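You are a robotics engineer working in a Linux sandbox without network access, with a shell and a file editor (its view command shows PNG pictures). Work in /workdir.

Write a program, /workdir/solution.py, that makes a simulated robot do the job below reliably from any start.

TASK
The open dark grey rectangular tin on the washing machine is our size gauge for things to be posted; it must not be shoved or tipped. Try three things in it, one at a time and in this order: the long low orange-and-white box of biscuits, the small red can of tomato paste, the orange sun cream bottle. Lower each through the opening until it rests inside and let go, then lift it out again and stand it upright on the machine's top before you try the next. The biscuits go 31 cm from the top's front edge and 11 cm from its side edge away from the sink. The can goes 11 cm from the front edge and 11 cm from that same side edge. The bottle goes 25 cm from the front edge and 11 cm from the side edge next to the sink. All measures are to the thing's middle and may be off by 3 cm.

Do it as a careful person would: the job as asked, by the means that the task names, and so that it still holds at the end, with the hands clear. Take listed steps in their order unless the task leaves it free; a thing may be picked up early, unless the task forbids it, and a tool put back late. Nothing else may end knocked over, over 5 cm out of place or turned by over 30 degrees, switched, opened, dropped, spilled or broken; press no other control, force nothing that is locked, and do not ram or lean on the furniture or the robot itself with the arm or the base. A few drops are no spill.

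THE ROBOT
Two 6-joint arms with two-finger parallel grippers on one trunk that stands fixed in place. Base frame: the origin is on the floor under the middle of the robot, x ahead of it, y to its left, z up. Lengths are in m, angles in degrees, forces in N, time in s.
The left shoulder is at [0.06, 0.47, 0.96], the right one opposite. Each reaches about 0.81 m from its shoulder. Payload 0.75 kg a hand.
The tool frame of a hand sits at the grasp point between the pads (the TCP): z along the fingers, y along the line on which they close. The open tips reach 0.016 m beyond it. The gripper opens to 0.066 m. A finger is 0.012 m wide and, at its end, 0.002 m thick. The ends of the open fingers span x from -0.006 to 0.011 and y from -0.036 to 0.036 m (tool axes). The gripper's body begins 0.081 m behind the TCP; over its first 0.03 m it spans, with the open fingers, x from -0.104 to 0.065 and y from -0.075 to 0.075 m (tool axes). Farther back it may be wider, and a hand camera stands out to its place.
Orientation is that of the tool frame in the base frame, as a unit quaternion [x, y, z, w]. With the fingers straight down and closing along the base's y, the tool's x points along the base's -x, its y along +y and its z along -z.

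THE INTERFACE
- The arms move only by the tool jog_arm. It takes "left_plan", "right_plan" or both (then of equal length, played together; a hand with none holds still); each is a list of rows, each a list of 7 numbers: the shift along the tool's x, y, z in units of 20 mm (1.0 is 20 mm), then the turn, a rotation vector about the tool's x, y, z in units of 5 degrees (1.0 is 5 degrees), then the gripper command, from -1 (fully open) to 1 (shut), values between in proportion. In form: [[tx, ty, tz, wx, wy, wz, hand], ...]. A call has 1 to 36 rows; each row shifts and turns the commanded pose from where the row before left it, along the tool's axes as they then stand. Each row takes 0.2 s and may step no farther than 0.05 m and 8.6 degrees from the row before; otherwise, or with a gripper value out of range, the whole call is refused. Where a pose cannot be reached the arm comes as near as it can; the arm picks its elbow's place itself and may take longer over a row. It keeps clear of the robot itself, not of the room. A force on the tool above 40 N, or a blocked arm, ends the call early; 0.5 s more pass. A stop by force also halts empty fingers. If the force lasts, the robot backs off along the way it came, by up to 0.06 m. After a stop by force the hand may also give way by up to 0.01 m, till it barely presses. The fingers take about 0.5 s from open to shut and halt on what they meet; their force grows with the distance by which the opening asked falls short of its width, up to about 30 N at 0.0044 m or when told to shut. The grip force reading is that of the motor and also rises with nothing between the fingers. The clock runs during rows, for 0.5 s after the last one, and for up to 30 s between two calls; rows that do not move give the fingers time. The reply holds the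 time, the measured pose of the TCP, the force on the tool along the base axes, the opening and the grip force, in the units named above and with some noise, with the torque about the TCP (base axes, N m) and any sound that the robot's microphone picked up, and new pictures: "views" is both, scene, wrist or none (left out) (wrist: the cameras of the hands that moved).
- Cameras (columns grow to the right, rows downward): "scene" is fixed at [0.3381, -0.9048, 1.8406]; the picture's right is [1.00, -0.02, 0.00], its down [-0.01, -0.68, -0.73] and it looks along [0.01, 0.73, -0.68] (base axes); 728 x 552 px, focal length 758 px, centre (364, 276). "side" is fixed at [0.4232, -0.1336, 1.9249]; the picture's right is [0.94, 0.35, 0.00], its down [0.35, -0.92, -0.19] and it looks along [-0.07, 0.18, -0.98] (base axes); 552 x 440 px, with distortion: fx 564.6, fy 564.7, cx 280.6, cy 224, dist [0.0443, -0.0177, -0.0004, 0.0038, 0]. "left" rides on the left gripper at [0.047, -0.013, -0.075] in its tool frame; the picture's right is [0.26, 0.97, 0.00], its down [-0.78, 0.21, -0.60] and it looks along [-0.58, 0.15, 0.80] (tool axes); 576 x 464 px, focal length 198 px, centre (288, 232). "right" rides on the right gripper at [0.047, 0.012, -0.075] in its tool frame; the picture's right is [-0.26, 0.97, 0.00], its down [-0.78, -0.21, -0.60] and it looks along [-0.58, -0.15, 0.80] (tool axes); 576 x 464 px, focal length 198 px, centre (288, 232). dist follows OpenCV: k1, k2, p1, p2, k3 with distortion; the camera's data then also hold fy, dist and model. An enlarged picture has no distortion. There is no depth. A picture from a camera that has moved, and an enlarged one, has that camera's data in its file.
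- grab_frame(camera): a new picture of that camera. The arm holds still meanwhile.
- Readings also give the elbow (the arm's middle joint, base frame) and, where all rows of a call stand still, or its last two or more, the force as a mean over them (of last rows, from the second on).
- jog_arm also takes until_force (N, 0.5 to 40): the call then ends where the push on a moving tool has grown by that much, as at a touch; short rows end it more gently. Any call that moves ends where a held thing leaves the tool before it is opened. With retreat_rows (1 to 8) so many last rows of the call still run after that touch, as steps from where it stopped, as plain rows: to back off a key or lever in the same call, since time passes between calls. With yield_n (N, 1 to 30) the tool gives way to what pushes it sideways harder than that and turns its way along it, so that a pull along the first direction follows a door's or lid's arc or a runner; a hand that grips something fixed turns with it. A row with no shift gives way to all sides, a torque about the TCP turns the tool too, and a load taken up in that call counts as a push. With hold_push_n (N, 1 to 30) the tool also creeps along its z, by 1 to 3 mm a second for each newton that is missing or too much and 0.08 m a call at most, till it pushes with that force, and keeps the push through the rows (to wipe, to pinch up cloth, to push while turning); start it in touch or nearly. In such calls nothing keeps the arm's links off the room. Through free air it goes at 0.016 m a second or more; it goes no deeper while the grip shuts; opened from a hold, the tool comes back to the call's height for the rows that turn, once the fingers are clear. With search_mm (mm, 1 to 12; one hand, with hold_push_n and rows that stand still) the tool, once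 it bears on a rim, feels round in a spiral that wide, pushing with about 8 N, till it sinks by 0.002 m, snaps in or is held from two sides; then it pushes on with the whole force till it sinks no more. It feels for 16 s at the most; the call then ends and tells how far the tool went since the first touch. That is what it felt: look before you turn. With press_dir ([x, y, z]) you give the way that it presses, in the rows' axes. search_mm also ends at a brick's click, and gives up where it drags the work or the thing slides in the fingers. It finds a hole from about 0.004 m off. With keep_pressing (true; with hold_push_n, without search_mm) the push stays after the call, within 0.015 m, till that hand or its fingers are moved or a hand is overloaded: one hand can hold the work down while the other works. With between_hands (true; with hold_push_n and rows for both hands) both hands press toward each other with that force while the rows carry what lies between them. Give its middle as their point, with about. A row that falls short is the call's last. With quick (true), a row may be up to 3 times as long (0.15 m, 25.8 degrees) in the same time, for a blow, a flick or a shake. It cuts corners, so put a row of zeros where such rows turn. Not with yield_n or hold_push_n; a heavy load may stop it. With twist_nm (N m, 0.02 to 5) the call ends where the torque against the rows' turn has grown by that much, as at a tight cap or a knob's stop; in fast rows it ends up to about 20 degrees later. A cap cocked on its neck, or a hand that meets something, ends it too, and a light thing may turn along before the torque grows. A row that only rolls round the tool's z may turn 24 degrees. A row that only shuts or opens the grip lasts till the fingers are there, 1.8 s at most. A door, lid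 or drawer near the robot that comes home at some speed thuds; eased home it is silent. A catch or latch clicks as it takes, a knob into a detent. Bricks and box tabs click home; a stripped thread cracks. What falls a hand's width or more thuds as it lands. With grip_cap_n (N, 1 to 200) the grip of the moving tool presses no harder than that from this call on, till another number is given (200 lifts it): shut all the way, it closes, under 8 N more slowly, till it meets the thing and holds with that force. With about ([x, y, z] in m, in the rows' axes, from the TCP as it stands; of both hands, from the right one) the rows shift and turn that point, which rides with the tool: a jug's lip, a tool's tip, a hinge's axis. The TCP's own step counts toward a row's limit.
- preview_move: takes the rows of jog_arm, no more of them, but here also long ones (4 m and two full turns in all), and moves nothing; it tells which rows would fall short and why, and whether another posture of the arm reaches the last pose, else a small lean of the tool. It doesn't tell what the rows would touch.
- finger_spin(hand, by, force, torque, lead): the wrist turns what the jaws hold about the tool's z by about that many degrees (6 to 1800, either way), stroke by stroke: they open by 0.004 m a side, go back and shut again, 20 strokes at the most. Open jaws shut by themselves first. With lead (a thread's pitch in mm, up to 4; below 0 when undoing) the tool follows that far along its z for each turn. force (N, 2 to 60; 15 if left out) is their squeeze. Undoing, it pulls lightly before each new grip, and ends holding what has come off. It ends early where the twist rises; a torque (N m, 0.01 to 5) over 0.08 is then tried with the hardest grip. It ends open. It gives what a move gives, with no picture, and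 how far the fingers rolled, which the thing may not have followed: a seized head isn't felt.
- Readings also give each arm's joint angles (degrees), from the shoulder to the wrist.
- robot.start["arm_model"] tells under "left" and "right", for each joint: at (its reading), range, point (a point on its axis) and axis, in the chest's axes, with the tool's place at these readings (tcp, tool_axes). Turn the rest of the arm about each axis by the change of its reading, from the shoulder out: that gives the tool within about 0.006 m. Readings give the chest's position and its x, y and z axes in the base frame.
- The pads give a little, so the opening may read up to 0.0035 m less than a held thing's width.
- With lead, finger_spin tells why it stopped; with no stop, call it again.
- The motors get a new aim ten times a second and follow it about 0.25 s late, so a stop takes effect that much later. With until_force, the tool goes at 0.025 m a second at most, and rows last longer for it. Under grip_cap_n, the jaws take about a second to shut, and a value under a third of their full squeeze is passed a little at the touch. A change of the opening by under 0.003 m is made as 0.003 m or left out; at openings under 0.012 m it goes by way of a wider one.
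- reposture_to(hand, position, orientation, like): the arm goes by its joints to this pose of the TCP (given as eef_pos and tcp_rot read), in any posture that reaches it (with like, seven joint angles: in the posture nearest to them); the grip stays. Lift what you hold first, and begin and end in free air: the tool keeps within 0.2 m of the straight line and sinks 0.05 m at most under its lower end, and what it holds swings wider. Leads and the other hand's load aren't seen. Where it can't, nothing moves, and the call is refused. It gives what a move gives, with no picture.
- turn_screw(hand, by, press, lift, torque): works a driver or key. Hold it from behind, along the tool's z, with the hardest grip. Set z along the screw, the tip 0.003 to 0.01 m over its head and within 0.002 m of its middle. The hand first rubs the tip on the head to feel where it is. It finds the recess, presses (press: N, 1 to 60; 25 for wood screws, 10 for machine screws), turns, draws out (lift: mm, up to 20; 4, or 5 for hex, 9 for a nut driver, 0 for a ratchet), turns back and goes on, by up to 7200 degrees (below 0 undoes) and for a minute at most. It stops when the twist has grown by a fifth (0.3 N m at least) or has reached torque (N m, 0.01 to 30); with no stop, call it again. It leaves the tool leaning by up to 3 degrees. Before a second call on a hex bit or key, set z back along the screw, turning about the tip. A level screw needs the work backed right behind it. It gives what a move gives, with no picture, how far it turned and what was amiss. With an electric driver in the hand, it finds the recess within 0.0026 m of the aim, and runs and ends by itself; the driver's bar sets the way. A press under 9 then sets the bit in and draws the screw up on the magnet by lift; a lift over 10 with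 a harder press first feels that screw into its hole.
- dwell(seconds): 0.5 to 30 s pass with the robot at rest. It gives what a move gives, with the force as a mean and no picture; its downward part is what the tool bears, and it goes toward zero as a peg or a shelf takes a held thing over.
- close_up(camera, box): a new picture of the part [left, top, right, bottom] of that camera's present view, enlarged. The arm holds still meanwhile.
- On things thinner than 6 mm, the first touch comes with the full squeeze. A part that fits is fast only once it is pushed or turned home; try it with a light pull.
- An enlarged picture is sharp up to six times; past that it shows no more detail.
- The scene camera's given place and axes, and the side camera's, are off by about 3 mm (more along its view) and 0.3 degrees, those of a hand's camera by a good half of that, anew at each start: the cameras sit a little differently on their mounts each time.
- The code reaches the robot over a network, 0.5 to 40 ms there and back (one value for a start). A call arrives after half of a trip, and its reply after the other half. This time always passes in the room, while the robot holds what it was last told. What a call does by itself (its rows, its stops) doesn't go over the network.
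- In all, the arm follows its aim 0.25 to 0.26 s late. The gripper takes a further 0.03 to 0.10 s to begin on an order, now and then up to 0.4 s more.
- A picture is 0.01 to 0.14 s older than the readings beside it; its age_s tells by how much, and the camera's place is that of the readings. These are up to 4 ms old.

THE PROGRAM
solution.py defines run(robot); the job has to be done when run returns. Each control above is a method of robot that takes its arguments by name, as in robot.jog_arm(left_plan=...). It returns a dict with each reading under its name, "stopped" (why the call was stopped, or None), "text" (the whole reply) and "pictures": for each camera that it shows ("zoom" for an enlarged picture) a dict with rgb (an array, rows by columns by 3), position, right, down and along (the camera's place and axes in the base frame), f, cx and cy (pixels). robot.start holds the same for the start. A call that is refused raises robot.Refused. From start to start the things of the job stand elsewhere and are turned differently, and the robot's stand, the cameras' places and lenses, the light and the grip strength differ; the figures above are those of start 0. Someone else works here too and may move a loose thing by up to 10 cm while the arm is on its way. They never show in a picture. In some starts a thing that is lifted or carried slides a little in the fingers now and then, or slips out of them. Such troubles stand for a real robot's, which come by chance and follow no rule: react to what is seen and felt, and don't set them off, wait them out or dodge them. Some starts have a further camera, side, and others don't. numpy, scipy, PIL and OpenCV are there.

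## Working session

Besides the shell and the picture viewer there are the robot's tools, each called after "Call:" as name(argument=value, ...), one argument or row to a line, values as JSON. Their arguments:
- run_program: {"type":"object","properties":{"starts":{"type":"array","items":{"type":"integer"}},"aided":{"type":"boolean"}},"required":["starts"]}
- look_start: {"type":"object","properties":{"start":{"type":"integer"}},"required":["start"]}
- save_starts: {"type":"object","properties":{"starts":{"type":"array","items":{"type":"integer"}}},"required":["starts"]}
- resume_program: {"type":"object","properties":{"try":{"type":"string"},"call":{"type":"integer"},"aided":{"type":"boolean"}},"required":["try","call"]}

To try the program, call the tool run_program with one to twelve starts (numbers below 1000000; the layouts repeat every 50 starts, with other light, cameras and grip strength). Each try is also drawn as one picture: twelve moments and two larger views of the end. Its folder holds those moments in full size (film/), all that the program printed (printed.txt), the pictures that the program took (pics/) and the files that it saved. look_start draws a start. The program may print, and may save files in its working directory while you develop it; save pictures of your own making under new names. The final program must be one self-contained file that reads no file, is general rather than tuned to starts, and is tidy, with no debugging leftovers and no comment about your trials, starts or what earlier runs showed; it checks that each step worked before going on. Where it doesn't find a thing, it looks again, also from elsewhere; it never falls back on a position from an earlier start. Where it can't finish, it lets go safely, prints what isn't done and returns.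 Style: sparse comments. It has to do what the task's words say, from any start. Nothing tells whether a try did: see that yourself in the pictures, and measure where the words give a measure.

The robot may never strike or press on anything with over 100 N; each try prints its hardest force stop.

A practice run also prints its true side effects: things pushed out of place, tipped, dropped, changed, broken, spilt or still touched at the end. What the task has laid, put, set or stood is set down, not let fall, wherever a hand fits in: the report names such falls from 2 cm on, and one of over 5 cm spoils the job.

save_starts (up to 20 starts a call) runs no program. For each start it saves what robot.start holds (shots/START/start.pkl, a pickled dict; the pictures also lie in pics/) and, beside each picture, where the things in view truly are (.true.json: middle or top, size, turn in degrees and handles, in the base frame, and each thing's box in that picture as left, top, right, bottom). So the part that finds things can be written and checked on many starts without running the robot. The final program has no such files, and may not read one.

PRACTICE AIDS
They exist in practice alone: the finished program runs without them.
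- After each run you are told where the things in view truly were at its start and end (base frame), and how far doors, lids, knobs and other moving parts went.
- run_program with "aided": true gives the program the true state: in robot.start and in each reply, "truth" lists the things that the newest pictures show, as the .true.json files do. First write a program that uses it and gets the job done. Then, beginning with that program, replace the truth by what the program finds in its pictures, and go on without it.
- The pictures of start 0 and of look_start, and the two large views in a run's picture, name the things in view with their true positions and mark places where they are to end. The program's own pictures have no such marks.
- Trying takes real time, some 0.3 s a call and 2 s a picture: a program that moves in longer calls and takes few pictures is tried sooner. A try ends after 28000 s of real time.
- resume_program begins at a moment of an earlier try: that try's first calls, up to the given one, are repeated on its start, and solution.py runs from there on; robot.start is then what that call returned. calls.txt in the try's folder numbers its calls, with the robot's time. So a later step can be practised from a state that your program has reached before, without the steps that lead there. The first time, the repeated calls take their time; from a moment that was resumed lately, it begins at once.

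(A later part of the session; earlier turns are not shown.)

```bash
cd /workdir && cat src/f_plan.py src/g_arm.py; cat tail.py
```

```text
# ---------------------------------------------------------------- planning

REACH = 0.594  # from the shoulder to the wrist, with the hand just above the top
DOWN = np.diag([-1.0, 1, -1])
PLAY = 0.008  # how much wider than a thing the fingers stand around it
RIM = TOP_Z + TIN_HEIGHT
GRIP_LEVELS = {"biscuits": (0.015, 0.0245), "can": (0.012, 0.022), "bottle": (0.008, 0.026)}  # above the middle
CAP_WIDTH, CAP_LEVELS = 0.03, (0.06, 0.067)  # of the bottle
AWKWARD, HOPELESS = 35, 150  # the cost of a plan that is tight, and of one that would run into something
ANGLE_LIMITS = np.array([(-110, 13, 0, -110, 28, -130), (110, 120, 145, 110, 116, 130)]) * DEG


def thickness(name):
    return 2 * HALF[name][1]


def crowding(distance):
    return 24 * np.exp(-np.maximum(distance, -0.02) / 0.004) + 3 * np.exp(-distance / 0.015)


def leaned(link, tools, pivot, reach, least=0.0):
    """Tool poses leaned about a point in the hand to bring the wrist to a reach, and the angles of their lean."""
    centre = carried(tools, pivot)
    wrist, home = carried(tools, -link.hand * UP) - centre, link.shoulder - centre
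    a, b = np.linalg.norm(wrist, axis=-1), np.linalg.norm(home, axis=-1)
    allowed = np.arccos(np.clip((a * a + b * b - reach ** 2) / (2 * a * b), -1, 1))
    lean = np.maximum(np.arccos(np.clip((wrist * home).sum(-1) / (a * b), -1, 1)) - allowed, least)
    return frame(centre, turn(unit(np.cross(wrist, home)) * lean[..., None])) @ frame(-centre) @ tools, lean


def raised(link, tools, pivot, heights):
    """Tool poses lifted straight up, leaning where they must to stay in reach."""
    tools = frame(np.asarray(heights)[..., None] * UP) @ tools
    return leaned(link, tools, pivot, REACH + 0.03 * np.minimum(tools[..., 2, 3] - 0.89, 0.18))


def foot(name, poses):
    """The point under the middle of a thing, level with its lowest part."""
    return poses[..., :3, 3] - half_height(name, poses[..., :3, :3])[..., None] * UP


def strain(link, name, poses, grasps, tilt):
    """The cost, for the arm alone, of holding a thing at these poses and of lifting it from there."""
    tools, pivot = poses @ grasps, carried(inverse(poses @ grasps), foot(name, poses))
    cost = 0.5 * ramp(link.stretch(tools), 0.54, REACH) ** 2
    for height, easy in ((0, tilt), (0.125, 11)):
        lifted, lean = raised(link, tools, pivot, height)
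        angles = link.angles(lifted)
        beyond = np.maximum(np.maximum(ANGLE_LIMITS[0] - angles, angles - ANGLE_LIMITS[1]), 0)
        cost += (lean / (easy * DEG)) ** 2 + ((beyond / (2 * DEG)) ** 2).sum(-1) + 0.1 * angles[:, 5] ** 2
    return cost


def tightness(world, hand, name, width, poses, grasps, inside, touching):
    """The cost of how near hand and thing come to others, if it is taken or left at these poses."""
    link, tools = world.linkage(hand), poses @ grasps
    pivot = carried(inverse(tools), foot(name, poses))
    wide, shut = hand_cloud(hand, width + PLAY), hand_cloud(hand, width)
    allowance = touching and np.maximum(0.006 - clearance(world, poses, thing_cloud(name), name, inside), 0)
    own = apply(grasps, wide[wide[:, 3] > 0, :3])
    of_hand, of_thing = [room_clearance(world, tools, wide), distance_to(name, own).min(1) - 0.004], []
    for height, cloud in ((0, wide), (0.035, shut), (0.07, None), (0.1, None)):
        lifted = raised(link, tools, pivot, height)[0]
        of_thing.append(clearance(world, lifted @ inverse(grasps), thing_cloud(name), name, inside) + allowance)
        if cloud is not None:
            of_hand.append(clearance(world, lifted, cloud, name, inside))
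    by_hand, by_thing = (crowding(np.minimum.reduce(distances)) for distances in (of_hand, of_thing))
    return np.maximum(by_hand, by_thing) if touching else by_hand + by_thing


def evolve(cost, low, high, rounds=9):
    """The cheapest parameters found between the bounds. cost may skip rows that it knows to exceed a limit."""
    random = np.random.default_rng(0)
    pool, costs, limit = np.zeros((0, len(low))), np.zeros(0), 60
    fresh = random.uniform(low, high, (3000, len(low)))
    for share in np.arange(rounds) / rounds:
        pool, costs = np.r_[pool, fresh], np.r_[costs, cost(fresh, limit)]
        best = np.argsort(costs)[:round(60 - 45 * share)]
        pool, costs, limit = pool[best], costs[best], costs[best[-1]]
        parents = pool[random.integers(len(pool), size=600)]
        change = random.normal(size=parents.shape) * (random.random(parents.shape) < 0.4)
        fresh = np.clip(parents + change * (high - low) * 0.25 * 0.05 ** share, low, high)
    return pool[0], costs[0]


class Target:
    """Where a thing may be put: stood in the "tin", at its "goal" or "halfway", or "laid" down on the top."""

    def __init__(self, kind, name, next_hand=None):
        self.kind, self.name, self.next_hand = kind, name, next_hand
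        self.centre = np.array(GOALS[name]) if kind == "goal" else np.zeros(2)
        margin = 0.03 + (HALF[name][2] + 0.04 if kind == "laid" else HALF[name][0])
        self.half = {"tin": TIN_HALF - HALF[name][:2], "goal": np.full(2, 0.018)}.get(
            kind, np.array([TOP_DEPTH, TOP_WIDTH]) / 2 - margin)

    def poses(self, world, spots):
        """Poses from rows of x, y and heading."""
        anchor, heading = world.pose("tin" if self.kind == "tin" else "top"), spots[..., 2]
        if self.kind == "tin" and self.name not in ROUND:
            heading = np.round(heading / np.pi) * np.pi
        places = carried(anchor, (self.centre + spots[..., :2]) @ np.eye(2, 3))
        tip = turn([0, np.pi / 2 * (self.kind == "laid"), 0])
        return resting(world, self.name, places, anchor[:3, :3] @ headings(heading) @ tip)

    def cost(self, world, spots, poses):
        if self.kind in ("tin", "goal"):
            return (np.linalg.norm(spots[:, :2], axis=1) / (0.008 if self.kind == "goal" else 0.03)) ** 2
        way = (poses[:, :3, 3] - world.links[self.next_hand].shoulder)[:, :2]
        askew = 0 if self.name in ROUND else 3 * (unit(way) * poses[:, :2, 1]).sum(1) ** 2
        return (np.maximum(np.linalg.norm(way, axis=1) - 0.5, 0) / 0.06) ** 2 + askew


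def grasp_poses(heading, roll, pitch, along, level):
    """Tool poses in a thing's axes; with no pitch the fingers point from its top to its bottom."""
    axes = Rotation.from_euler("ZXY", np.c_[heading, roll, -pitch]).as_matrix() @ DOWN
    return frame(np.c_[along * np.cos(heading), along * np.sin(heading), level] - axes @ PAD, axes)


class Move:
    """One hand taking a thing from where it is to a target: the grasp, the spot and what they cost."""

    def __init__(self, world, hand, target, by_cap=False):
        self.hand, self.name, self.target = hand, target.name, target
        self.width, self.levels = (CAP_WIDTH, CAP_LEVELS) if by_cap else (thickness(self.name), GRIP_LEVELS[self.name])
        along, laid = 0 if self.name in ROUND else 0.03, target.kind == "laid"
        low = np.r_[-target.half, -np.pi, -np.pi, -10 * DEG, -10 * DEG, -along, self.levels[0]]
        high = np.r_[target.half, np.pi, np.pi, 10 * DEG, 62 * DEG, along, self.levels[1]]
        if laid:
            low[5:], high[5:7] = (-140 * DEG, -0.008, 0.013 - HALF[self.name][2]), (140 * DEG, 0.008)
        best, self.cost = evolve(lambda rows, limit: self.rate(world, rows, limit), low, high, 30 if laid else 9)
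        self.best = best  # DEV
        self.grasp, self.spot = self.grasps(best[None])[0][0], best[:3]

    def grasps(self, rows):
        """The grasps as they are taken, and as they are once the closing fingers have squared the thing up."""
        heading, roll, pitch, along, level = rows[:, 3:].T
        if self.name in ROUND:
            squared = np.pi * (pitch < -45 * DEG)
        else:
            heading = squared = np.round(heading / np.pi) * np.pi
        return grasp_poses(heading, roll, pitch, along, level), grasp_poses(squared, 0 * roll, pitch, along, level)

    def rate(self, world, rows, limit):
        roll, pitch, along, level = rows[:, 4:].T
        cost = (roll / (4 * DEG)) ** 2 + (along / 0.012) ** 2
        if self.target.kind == "laid":
            cost += (np.cos(pitch) / 0.3) ** 2 + (4 * level / HALF[self.name][2]) ** 2 + (along / 0.004) ** 2
        else:
            cost += (pitch / (30 * DEG)) ** 2
            cost += (1 if self.name == "bottle" else 6) * ramp(level, *self.levels) ** 2
        return self.rate_ends(world, rows[:, :3], *self.grasps(rows), cost, limit)

    def rate_ends(self, world, spots, taken, held, cost, limit):
        places, now = self.target.poses(world, spots), world.pose(self.name)
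        ends = [(3, places, held, self.target.kind == "tin", False)]
        if taken is not None:
            ends.append((1, np.broadcast_to(now, places.shape), taken, over_tin(world, now[:3, 3]), not upright(now)))
        if self.target.kind == "laid":  # the slanting grasp by which it is to be stood up afterwards
            slant = grasp_poses(0, 0, 52 * DEG, 0, GRIP_LEVELS[self.name][0])
            ends.append((1, places, np.broadcast_to(slant, places.shape), False, False))
        link, cost = world.linkage(self.hand), cost + self.target.cost(world, spots, places)
        cost += sum(strain(link, self.name, poses, grasps, tilt) for tilt, poses, grasps, *_ in ends)
        hopeful = np.argsort(cost // 8, kind="stable")[:300]
        hopeful = hopeful[cost[hopeful] < limit]
        extra = np.full(len(cost), 1e4)
        extra[hopeful] = sum(tightness(world, self.hand, self.name, self.width, poses[hopeful], grasps[hopeful], *rest)
                             for _, poses, grasps, *rest in ends)
        return cost + extra

    def adapt(self, world, freedom=(1, 1, np.pi)):
        """Chooses the spot anew, within some freedom, for the way the thing lies in the hand."""
        self.grasp = inverse(world.pose(self.name)) @ world.pose(self.hand)
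        high = np.r_[self.target.half, np.inf]
        self.spot, self.cost = evolve(lambda spots, limit: self.rate_ends(
            world, spots, None, np.broadcast_to(self.grasp, (len(spots), 4, 4)), 0, limit),
            np.maximum(self.spot - freedom, -high), np.minimum(self.spot + freedom, high), 6)

    def divert(self, world):
        self.target = Target("laid" if self.target.kind == "laid" else "halfway", self.name, self.hand)
        self.adapt(world)

    def place(self, world):
        return self.target.poses(world, self.spot)


class Shift:
    """Fingertips set astride a round thing that lies in the tin, to roll and turn it to where it can be grasped."""

    def __init__(self, world, hand, name):
        self.hand, self.name, self.width = hand, name, 0.8 * thickness(name)
        high = np.array([np.pi, 135 * DEG, 0.01])
        best, self.cost = evolve(lambda rows, limit: self.rate_seats(world, rows), -high, high, 7)
        self.best = best  # DEV
        self.grasp = self.grasps(best[None])[0]

    def grasps(self, rows):
        heading, pitch, level = rows.T
        axes = Rotation.from_euler("ZY", np.c_[heading, -pitch]).as_matrix() @ DOWN
        seat = np.sqrt(thickness(self.name) ** 2 - self.width ** 2) / 2 + 0.006 * np.abs(np.cos(pitch))
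        return frame(level[:, None] * UP - seat[:, None] * unit(axes[..., 2] * (1, 1, 0)) - axes @ TIP, axes)

    def askew(self, world):
        """The turn that lays the thing across the tin or, if it is too long for that, along it."""
        x, y = world.pose(self.name)[:3, 2] @ world.pose("tin")[:3, :2]
        return np.arctan(x / y if HALF[self.name][2] < TIN_HALF[1] else -y / x)

    def rate(self, world, poses, tools):
        cloud = hand_cloud(self.hand, self.width)
        room = np.minimum(*(clearance(world, frame(z * UP) @ tools, cloud, self.name, True) for z in (0, 0.02)))
        return (strain(world.linkage(self.hand), self.name, poses, inverse(poses) @ tools, 2) + crowding(room)
                + (np.arccos(np.minimum(-tools[:, 2, 2], 1)) / 0.35) ** 2)

    def rate_seats(self, world, rows):
        link, pose, grasps = world.linkage(self.hand), world.pose(self.name), self.grasps(rows)
        middle = np.r_[world.pose("tin")[:2, 3], pose[2, 3]]
        last = raised(link, frame(middle, headings(self.askew(world)) @ pose[:3, :3]) @ grasps, PAD, 0)[0]
        return (self.rate(world, pose, pose @ grasps) + strain(link, self.name, last @ inverse(grasps), grasps, 2)
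                + (rows[:, 2] / 0.008) ** 2 + (np.cos(rows[:, 1]) / 0.5) ** 2)

    def onward(self, world, tool):
        """The tool's next pose, or None if there is no more to gain. It can hardly drag the thing lengthwise."""
        pose, askew = world.pose(self.name), self.askew(world)
        centre, axis = pose[:3, 3], pose[:3, 2]

        def placed(rows):
            way = headings(rows[:, 2] / 2) @ (rows[:, :2] @ (np.cross(UP, axis), axis))[..., None]
            moved = frame(centre + way[..., 0], headings(rows[:, 2]))
            leaning = frame(axes=turn(rows[:, 3:] @ np.eye(2, 3)))
            return moved @ frame(-centre) @ pose, moved @ leaning @ frame(-centre) @ tool

        def cost(rows, limit=None):
            poses, tools = placed(rows)
            aside = np.linalg.norm((carried(tools, -0.04 * UP) - world.pose("tin")[:3, 3])[:, :2], axis=1)
            return (self.rate(world, poses, tools) + (aside / 0.012) ** 2 + (rows[:, 1] / 0.004) ** 2
                    + crowding(clearance(world, poses, thing_cloud(self.name), self.name, True))
                    + np.abs(askew - rows[:, 2]) / (1.5 * DEG))

        high = np.array([0.022, 0.007, 30 * DEG, 9 * DEG, 9 * DEG])
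        best, least = evolve(cost, -high, high, 6)
        off_middle = abs((carried(tool, TIP) - centre) @ axis) > HALF[self.name][2] - 0.013
        return None if off_middle or least > cost(np.zeros((1, 5)))[0] - 4 else placed(best[None])[1][0]


def cheapest(plans):
    return min(plans, key=lambda plan: plan.cost)


def plan_move(world, target, detour_cost):
    """The next move toward a target: straight there, or halfway for the other hand or another grasp."""
    name, best = target.name, cheapest(Move(world, hand, target) for hand in HANDS)
    total = best.cost
    for hand, next_hand in itertools.product(HANDS, HANDS):
        if total < detour_cost + 8 or (hand == next_hand and upright(world.pose(name))):
            continue
        first = Move(world, hand, Target("halfway", name, next_hand))
        if first.cost + detour_cost < total:
            later = world.copy()
            later.put(name, first.place(world), np.ones(6))
            both = first.cost + detour_cost + Move(later, next_hand, target).cost
            if both < total:
                best, total = first, both
    return best


def plan_step(world, target, detour_cost, may_shift):
    """The next move or, for a round thing that lies too badly for one, what makes it lie better."""
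    name, pose, best = target.name, world.pose(target.name), plan_move(world, target, detour_cost)
    if name in ROUND and not upright(pose):
        if best.cost > AWKWARD / 1.5 and name == "bottle" and pose[2, 2] > 0.3:
< truncated lines 270-317 >
...ng, -1.0, 200, None, 0
        bearing = 75 * DEG * (-1 if hand == "left" else 1)
        self.rest = frame(self.link.shoulder + headings(bearing) @ (0.25, 0, 0.19), headings(bearing) @ DOWN)

    def note(self, reply):
        self.reading, self.force = read_pose(reply, self.hand), np.array(reply[self.hand + "_wrist_force"], float)
        self.world.take_reading(self.hand, reply)

    def pose(self):
        return self.world.pose(self.hand)

    def press(self):
        """How far the hand stays above its aim, going by the motors' torques behind the force reading."""
        tool, joints = self.link.chain(self.link.angles(self.reading))
        wrist, tip = (np.cross(joints[:3, 0], point - joints[:3, 1]).T for point in (joints[4, 1], tool[:3, 3]))
        torques = (wrist.T + 0.05 ** 2 * np.linalg.pinv(wrist, 0.02)) @ self.force
        return tip[2] @ (GIVE * torques) - 0.0125 * tip[2, 1] ** 2

    def play(self, aims):
        """Sends the arm through poses given as it reads them. Tells whether it ran to the end."""
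        rows = []
        for aim in aims:
            change = gap(aim, self.aim)
            count = 1 + int(max(np.linalg.norm(change[:3]) / 0.025, np.linalg.norm(change[3:]) / (7 * DEG)))
            for _ in range(count):
                before, self.aim = self.aim, nudge(self.aim, change / count)
                step = inverse(before) @ self.aim
                rows.append(np.r_[step[:3, 3] / 0.02, turn_vector(step[:3, :3]) / (5 * DEG), self.grip].tolist())
        whole = True
        for first in range(0, len(rows), 36):
            reply = self.robot.jog_arm(**{self.hand + "_plan": rows[first:first + 36]}, grip_cap_n=self.squeeze)
            self.note(reply)
            if reply["stopped"]:
                whole = False
                break
        if not whole or (np.abs(gap(self.aim, self.reading)) > spread(25, 25, 50, 9, 9, 9)).any():
            self.aim, whole = self.reading, False
        self.check_hold()
        return whole

    def check_hold(self):
        if self.holding and self.world.width[self.hand] < self.girth - 0.012:
            name, self.holding = self.holding, None
            self.world.forget(name)
            self.world.dropped.add(name)
            raise Setback(f"the {name} slipped out of the fingers")

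    def open_to(self, width):
        self.holding, self.grip = None, float(np.clip(1 - 2 * width / OPEN, -1, 1))
        self.play([self.aim] * 3)

    def shut(self, squeeze):
        self.grip, self.squeeze = 1.0, squeeze
        self.play([self.aim] * 7)

    def cloud(self):
        points = [hand_cloud(self.hand, self.world.width[self.hand])]
        if self.holding:
            in_hand = inverse(self.pose()) @ self.world.pose(self.holding)
            points.append(padded(apply(in_hand, thing_cloud(self.holding)[:, :3]), 0))
        return np.concatenate(points)

    def pivot(self):
        if not self.holding:
            return PAD
        return carried(inverse(self.pose()) @ self.world.pose(self.holding), -HALF[self.holding] * UP)

    def placing(self, pose):
        """Where the hand has to be for the held thing to be at pose."""
        return pose @ inverse(self.world.pose(self.holding)) @ self.pose()

    def wound(self, way):
        """The aim with the joints' slack taken up for going up (1) or down (-1)."""
        share = np.clip((self.press() + (0.016 if way > 0 else 0.003)) / 0.02, *sorted((0, 1.2 * way)))
        return self.link.pose(self.link.angles(self.aim) + share * SLACK * (1, 1, -1, 1, 1, 1))

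    def eased(self, before, aim):
        """The aim, leaned where the arm is stiff so that shoulder and elbow both go up or both go down."""
        old, new = self.link.angles(np.array([before, aim]))
        if min(old[2], new[2]) > STIFF_BEND:
            return aim

        def bent(bend):
            return leaned(self.link, aim, self.pivot(), self.link.span(max(bend, LEAST_BEND)), -np.pi)[0]

        sink = old[1] - self.link.angles(bent(old[2]))[1]
        return bent(old[2] + np.clip(new[2] - old[2], *sorted((0.34 * sink, 2 * sink))))

    def above(self, goal, heights):
        return raised(self.world.linkage(self.hand), goal, self.pivot(), heights)[0]

    def route(self, goal, hover):
        """Aims that lead up, across and to at least hover above goal, at the lowest level that is clear."""
        world, link, pivot, cloud, best = self.world, self.link, self.pivot(), self.cloud(), (-np.inf, None)
        truly, wound = inverse(self.reading) @ self.pose(), self.wound(1)
        start, end = carried(wound @ truly, pivot)[2], carried(goal, pivot)[2]
        for level in np.arange(0.88 if len(world.things()) == len(SOLIDS) else 1.02, 1.11, 0.015):
            rise = raised(link, wound, pivot, np.linspace(0, level - start, 2 + int(abs(level - start) / 0.025)))[0]
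            rise = list(itertools.accumulate([wound, *rise[1:]] if level > start else [wound], self.eased))
            across = swing(link, rise[-1], world.as_read(self.hand, self.above(goal, max(level - end, hover))))
            if "top" not in world.base:
                return [*rise, *across]
            low = frame(-SAG * UP) @ across @ truly
            room = min(clearance(world, low, cloud, self.holding).min(), room_clearance(world, low, cloud).min())
            if room > best[0] + 0.002:
                best = room, [*rise, *across]
            if room > 0.018:
                break
        return best[1]

    def travel(self, goal, hover=0.0):
        if not any(self.play(self.route(goal, hover)) for _ in range(5)):
            raise Setback(f"the {self.hand} arm was stopped on its way")

    def park(self):
        if np.linalg.norm(gap(self.rest, self.pose())[:3]) > 0.06:
            self.travel(self.rest)

    def height(self, goal):
        return carried(self.pose(), self.pivot())[2] - carried(goal, self.pivot())[2]

    def creep(self, goal, height, within=0.005, touch=False):
        """Follows the line over goal to a height, or within so much of it, steering by the readings."""
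        pivot, now = frame(self.pivot()), self.height(goal)
        way, idle, extra, free, steady = np.sign(height - now), 0.0, 0, self.aim, False

        def wanted(level):
            return self.world.as_read(self.hand, self.above(goal, level)) @ pivot

        for _ in range(30):
            error, left = gap(wanted(now), self.reading @ pivot), (height - now) * way
            aside = max(np.linalg.norm(error[:2]), 0.06 * np.linalg.norm(error[3:]))
            if left > (within if way < 0 else 0.001):
                step = left + 0.003 if way > 0 else max((left + within) / 2.2, 0.002, min(2 * idle, left + 0.002))
                step = min(step, 0.025, 0.004 if aside > 0.005 and not idle else 1)
            elif aside < 0.002 or extra == 3 or way > 0 or touch:
                return
            else:
                step, extra = 0.0, extra + 1
            aim = self.aim if steady or not step else self.wound(way)
            step = min(step, 0.01) if abs(aim[2, 3] - self.aim[2, 3]) > 0.008 else step
            change = gap(wanted(now + way * step), wanted(now)) + error * (0.8, 0.8, 0.8, 0.5, 0.5, 0.5)
            further = nudge(aim @ pivot, change) @ inverse(pivot)
            steady = self.play([further if np.linalg.norm(error[3:]) > 4 * DEG else self.eased(aim, further)])
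            before, now = now, self.height(goal)
            if (now - before) * way < 0.35 * step:
                idle += step
            else:
                idle, free = 0.0, self.aim
            if touch and now < 0.007 and (self.press() > 0.014 or idle > 0.005 + 2 * max(now, 0)):
                self.play([free])
                return
            if way < 0 and self.press() > 0.016:
                self.play([frame(0.02 * UP) @ self.aim])
                raise Setback(f"the {self.hand} hand met something {now - height:.3f} m early", 3)
        raise Setback(f"the {self.hand} arm doesn't follow")

    def slide(self, goal):
        """Leads the fingertips to goal, bearing down lightly on what they ride on. Tells whether they stayed on it."""
        tip = frame(TIP)
        start = self.pose() @ tip
        way = gap(goal @ tip, start)
        count = 1 + int(max(np.linalg.norm(way[:3]) / 0.006, np.linalg.norm(way[3:]) / (6 * DEG)))
        for share in np.minimum(np.arange(1, count + 2) / count, 1):
            wanted = self.world.as_read(self.hand, nudge(start, share * way) @ inverse(tip)) @ tip
            change = 0.7 * gap(wanted, self.reading @ tip)
            if change[2] > 0.005:
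                return False
            change[2] = np.clip(max(0.5 * (self.press() - 0.009), change[2] - 0.004), -0.004, 0.004)
            self.play([nudge(self.aim @ tip, change) @ inverse(tip)])
        return True




# ================= DEV TAIL
import pickle, time, traceback
np.set_printoptions(precision=1, suppress=True, linewidth=200)
NAMES={'box of biscuits':'biscuits','tin':'can','sun cream bottle':'bottle','biscuit tin':'tin','box of cocoa':'cocoa'}
U=np.array([1e3]*3+[1/DEG]*3)
LOG=open('log.txt','w'); TRUE={}; CLOCK=[0]; LOOKS=[]; CALLS=[0]
def log(*a): print(*a,file=LOG,flush=True)
_print=print
def print(*a,**k):
    _print(*a,**k)
    if 'file' not in k: _print('SAY c%d'%CALLS[0],*a,file=LOG,flush=True)
class Spy:
    def __init__(s,r): s.r=r; s.start=r.start; s.Refused=r.Refused; s.pics={}; s.take(r.start)
    def take(s,r):
        if 'time_s' in r: CLOCK[0]=r['time_s']
        T=r.get('truth') or []
        for t in (T.get('things',[]) if isinstance(T,dict) else T):
            if t['name'] in NAMES: TRUE[NAMES[t['name']]]=t
    def __getattr__(s,n):
        def f(**k):
            r=getattr(s.r,n)(**k); s.take(r); CALLS[0]+=1
            if n=='dwell': s.reply={a:b for a,b in r.items() if a!='pictures'}; s.pics={}
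            if n in('close_up','grab_frame'):
                p=dict(list(r['pictures'].values())[0]); p['rgb']=cv2.imencode('.png',p['rgb'])[1]; s.pics[k['camera']]=p
            if n=='jog_arm':
                odd=[l for l in r['text'].split('\n') if not l.startswith(('time_s','left_','right_','chest','stops so far','stopped')) and 'joints allow' not in l]
                if r['stopped'] or odd: log('   !! call',CALLS[0],r['stopped'],odd)
                s.last=r
            return r
        return f
def taus(s,r):
    j=s.link.chain(s.link.angles(s.reading))[1];J=np.cross(j[:3,0],j[4,1]-j[:3,1]).T
    return tuple(-np.linalg.solve(J+1e-6*np.eye(3),(J@J.T+.0025*np.eye(3))@np.array(r[s.hand+'_wrist_force']))[1:])
_play=Arm.play
def play(s,aims):
    try: return _play(s,aims)
    finally:
        r=s.robot.last
        log('    c%d t%.1f %s n%d tcp'%(CALLS[0],CLOCK[0],s.hand[0],len(aims)),s.pose()[:3,3]*1e3,'lag',gap(s.reading,s.aim)*U,'str %.3f w %.1f gf %.0f'%(s.link.stretch(s.aim),s.world.width[s.hand]*1e3,r[s.hand+'_grip_force']),'F %.0f'%np.linalg.norm(r[s.hand+'_wrist_force']),'q',r[s.hand+'_joint angles'][1],r[s.hand+'_joint angles'][3],'tau %.1f %.1f'%taus(s,r),'P %.0f'%(s.press()*1e3))
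Arm.play=play
_creep=Arm.creep
def creep(s,goal,height,*a,**k):
    log('  creep from %.1f to %.1f'%(s.height(goal)*1e3,height*1e3)); n=CALLS[0]
    _creep(s,goal,height,*a,**k); h=s.height(goal)
    log('  crept to %.1f (%.1f) in %d, off'%(h*1e3,height*1e3,CALLS[0]-n),gap(s.pose(),s.above(goal,h))*U)
Arm.creep=creep
_update=update
def update(w,views):
    t=time.process_time(); dr=set(w.dropped); prior=w.copy(); prior.angles=dict(w.angles); prior.width=dict(w.width); old={n:w.pose(n) for n in w.things()+list(HANDS)}
    sup=_update(w,views)
    state={k:v for k,v in prior.__dict__.items() if k not in('links','last')}; state['dropped']=dr
    LOOKS.append(dict(state=state,reply=SPY.reply,pics=SPY.pics,true=dict(TRUE),t=CLOCK[0],call=CALLS[0]))
    out=''
    for n in w.things():
        s=sup.get(n,(0,0)); out+=' | %s%s %.0f/%.2f'%(n[:3],'*'*bool(w.holder[n]),*s)
        if n in TRUE:
            t_=TRUE[n];P=w.pose(n);e=(P[:3,3]-t_['centre'])*1e3;out+=' e(%.0f %.0f %.0f'%tuple(e)
            if n not in ROUND: out+=' %.1fd'%((np.arctan2(P[1,0],P[0,0])/DEG-t_['yaw']+90)%180-90)
            if w.holder[n]: out+=' tilt %.0f/%.0f'%(np.arccos(min(P[2,2],1))/DEG,t_.get('tilt',0))
            out+=')'
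        if w.holder[n]:
            g=inverse(w.pose(n))@w.pose(w.holder[n]);e=Rotation.from_matrix(g[:3,:3]@DOWN).as_euler('ZXY',degrees=True);pd=carried(g,PAD)*1e3
            out=' G[al %.0f lev %.0f roll %.1f pitch %.1f]'%(np.hypot(*pd[:2]),pd[2],e[1],-e[2])+out
    h=views[-1].camera
    log('LOOK %d c%d t%.1f cpu %.1f'%(len(LOOKS)-1,CALLS[0],CLOCK[0],time.process_time()-t),h,(str(gap(w.pose(h),old[h])*U)+' %.0f/%.2f'%sup.get(h+' eye',(0,0))) if h in HANDS else '',out)
    if 'tin' in TRUE:
        c=[clearance(w,w.pose(a)[None],hand_cloud(a,w.width[a]),'biscuits' if 'tin' not in w.base else next((n for n in GOALS if n in w.base and over_tin(w,w.pose(n)[:3,3])),None),True)[0]*1e3 for a in HANDS]
        log('     clear %.1f true tin'%min(c),TRUE['tin']['centre'],TRUE['tin']['yaw'])
    return sup
_slide=Arm.slide
def slide(s,goal):
    log('  slide',gap(goal,s.pose())*U); k=_slide(s,goal); log('  slid, off',gap(s.pose(),goal)*U)
    SPY.grab_frame(camera='scene'); SPY.grab_frame(camera=s.hand); log('   truth',[(n,TRUE[n]['centre'],TRUE[n]['yaw'],TRUE[n].get('tilt')) for n in ('can','bottle','tin') if n in TRUE]); return k
Arm.slide=slide
_plan=plan_step
def plan_step(w,target,*dc):
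    t=time.process_time();m=_plan(w,target,*dc);b=m.best
    if not upright(w.pose(m.name)):
        P=inverse(w.pose('tin'))@w.pose(m.name); log('FALLEN',m.name,'in tin frame',P[:3,3]*1e3,'axis',P[:3,2]*100,'true tilt',TRUE.get(m.name,{}).get('tilt'),'cpu %.0f'%(time.process_time()-t))
    if isinstance(m,Shift):
        log('PLAN c%d t%.0f %s shift %s cost %.1f pitch %.0f level %.0f lean %.0f'%(CALLS[0],CLOCK[0],m.name,m.hand,m.cost,b[1]/DEG,b[2]*1e3,np.arccos(-(w.pose(m.name)@m.grasp)[2,2])/DEG)); return m
    s='PLAN c%d t%.0f %s %s %s cost %.1f roll %.0f pitch %.0f depth %.0f'%(CALLS[0],CLOCK[0],m.name,m.target.kind,m.hand,m.cost,*b[4:6]/DEG,(HALF[m.name][2]-b[7])*1e3)
    log(s); return m
_adapt=Move.adapt
def adapt(s,w,*a):
    c=s.cost; _adapt(s,w,*a)
    if not a: log('ADAPT',s.name,s.target.kind,'%.1f>%.1f'%(c,s.cost),s.spot[:2]*1e3)
Move.adapt=adapt
_run=run
def run(robot):
    global SPY
    SPY=Spy(robot)
    if robot.start.get('time_s',0)>0:
        st=dict(robot.start); st.update(robot.dwell(seconds=.5)); st['pictures']={}
        for c in ('scene','side'):
            with contextlib.suppress(robot.Refused): st['pictures'][c]=robot.grab_frame(camera=c)['pictures'][c]
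        SPY.start=st
    try: _run(SPY)
    except Exception: print(traceback.format_exc()[-900:]); log(traceback.format_exc())
    finally:
        st={k:v for k,v in SPY.start.items() if k!='pictures'}
        pickle.dump((st,LOOKS),open('looks.pkl','wb'))
```

```bash
cd /workdir && cat t23.py t24.py ed.py; sed -n 265,279p src/f_plan.py; sed -n 1,40p src/g_arm.py; ls runs | tail -25
```

```text
from rp import *
import re,sys
np.set_printoptions(precision=0,suppress=True,linewidth=200)
for spec in sys.argv[1:]:
    d,ks=spec.split(':'); R=Run(d)
    for k in eval(ks):
        w,V=R.look(k); t=time.process_time(); sup=update(w,V); T=R.L[k]['true']; out=''
        for n in ['tin']+[n for n in GOALS if w.holder.get(n)]:
            P=w.pose(n); out+=' | %s %.0f/%.2f e%s tilt %.0f/%.0f'%(n[:3],*sup.get(n,(0,0)),(P[:3,3]-T[n]['centre'])*1e3,np.arccos(min(P[2,2],1))/DEG,T[n].get('tilt',0))
        print(d[-2:],k,'cpu %.1f'%(time.process_time()-t),out)
import re,glob,sys,numpy as np
n=0
for d in sorted(sum((glob.glob('/workdir/runs/%s*'%p) for p in sys.argv[1:]),[])):
    out=[]
    for l in open(d+'/log.txt'):
        if l.startswith('LOOK') and '*' in l:
            t=re.search(r'tin \d+/\S+ e\((\S+) (\S+) (\S+)',l); m=re.search(r'(\w+)\* (\d+/\S+) e\((\S+) (\S+) (-?\d+).*?tilt (\d+)/(\d+)',l)
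            if not(t and m): continue
            n+=1; e=np.array(m.groups()[2:5],float)-np.array(t.groups(),float)
            if np.linalg.norm(e)>5.5 or abs(int(m[6])-int(m[7]))>7: out.append('L%s %s %s %s tilt %s/%s'%(l.split()[1],m[1],m[2],e.astype(int),m[6],m[7]))
    if out and 'start68' not in d: print(d[14:],' | '.join(out))
print(n)
def sub(f,a,b):
    f='/workdir/'+f; s=open(f).read(); assert a in s,(f,a); open(f,'w').write(s.replace(a,b,1))
def plan_step(world, target, detour_cost, may_shift):
    """The next move or, for a round thing that lies too badly for one, what makes it lie better."""
    name, pose, best = target.name, world.pose(target.name), plan_move(world, target, detour_cost)
    if name in ROUND and not upright(pose):
        if best.cost > AWKWARD / 1.5 and name == "bottle" and pose[2, 2] > 0.3:
            best = cheapest([best] + [Move(world, hand, Target("halfway", name, hand), True) for hand in HANDS])
        if best.cost > AWKWARD:
            best = cheapest([best] + [Move(world, hand, Target("laid", name, hand)) for hand in HANDS])
        if best.cost > AWKWARD and may_shift and abs(pose[2, 2]) < 0.1 and over_tin(world, pose[:3, 3]):
            shift = cheapest(Shift(world, hand, name) for hand in HANDS)
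            if shift.cost < best.cost and shift.onward(world, pose @ shift.grasp) is not None:
                return shift
    return best


# ---------------------------------------------------------------- arm control

SAG = 0.025  # how far a rising arm may stay below its aim
SLACK = np.array([0, 1.5, 0.7, 0, 0, 0]) * DEG  # how far an aim moves before the joint follows it
GIVE = np.array([0, 0.006, 0.003])  # how far the first three joints yield, in radians per N m
STRIDE = np.array([2.2, 2, 4, 5, 5, 7]) * DEG
LEAST_BEND = 12 * DEG
# With the elbow bent less than this, the friction of shoulder and elbow reads as up to 40 N, and stops the arm,
# whenever the upper arm rises as the elbow bends, or sinks as it straightens.
STIFF_BEND = 41 * DEG


def stairs(start, end):
    """Angles from start to end in which shoulder and elbow take turns, the waiting one eased off."""
    way, shoulder = np.sign(end - start), np.arange(6) == 1
    first = shoulder == (way[1] > 0)
    ease, more = np.array([(0, 1.6, 1.1, 0, 0, 0), (0, 0, 1.5, 0, 0, 0)]) * DEG * way[[0, 2, 1, 3, 4, 5]]
    levels = np.linspace(start, end, 2 + int(abs(end[2] - start[2]) / (7 * DEG)))
    return [start] + [np.where(first, *pair) for a, b in zip(levels, levels[1:]) for pair in (
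        (a, a - ease), (b + ease + more, a - ease - more), (b + more, a - ease - more), (b, b))]


def swing(link, start, end):
    """Poses from start to end that run straight in the joints' angles, but for stairs where the arm is stiff."""
    a, b = link.angles(np.array([start, end]))
    corners = [a, b]
    if min(a[2], b[2]) < STIFF_BEND:
        border = a + (b - a) * (STIFF_BEND - a[2]) / (b[2] - a[2] or 1)
        corners[1:1] = stairs(*(angles if angles[2] < STIFF_BEND else border for angles in corners))
    return np.array([link.pose(angles) for a, b in zip(corners, corners[1:])
                     for angles in np.linspace(a, b, 1 + int(np.ceil(np.abs((b - a) / STRIDE).max())))[1:]] + [end])


class Arm:
    def __init__(self, robot, world, hand):
        self.robot, self.world, self.hand, self.link = robot, world, hand, world.links[hand]
        self.note(robot.start)
        self.aim, self.grip, self.squeeze, self.holding, self.girth = self.reading, -1.0, 200, None, 0
        bearing = 75 * DEG * (-1 if hand == "left" else 1)
        self.rest = frame(self.link.shoulder + headings(bearing) @ (0.25, 0, 0.19), headings(bearing) @ DOWN)
027_start35
027_start36
027_start37
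027_start38
027_start39
028_start50
028_start51
028_start54
028_start57
028_start65
028_start68
028_start69
028_start72
028_start73
028_start75
028_start76
028_start80
029_start115
029_start119
029_start61
029_start68
029_start69
029_start83
029_start85
029_start86
```

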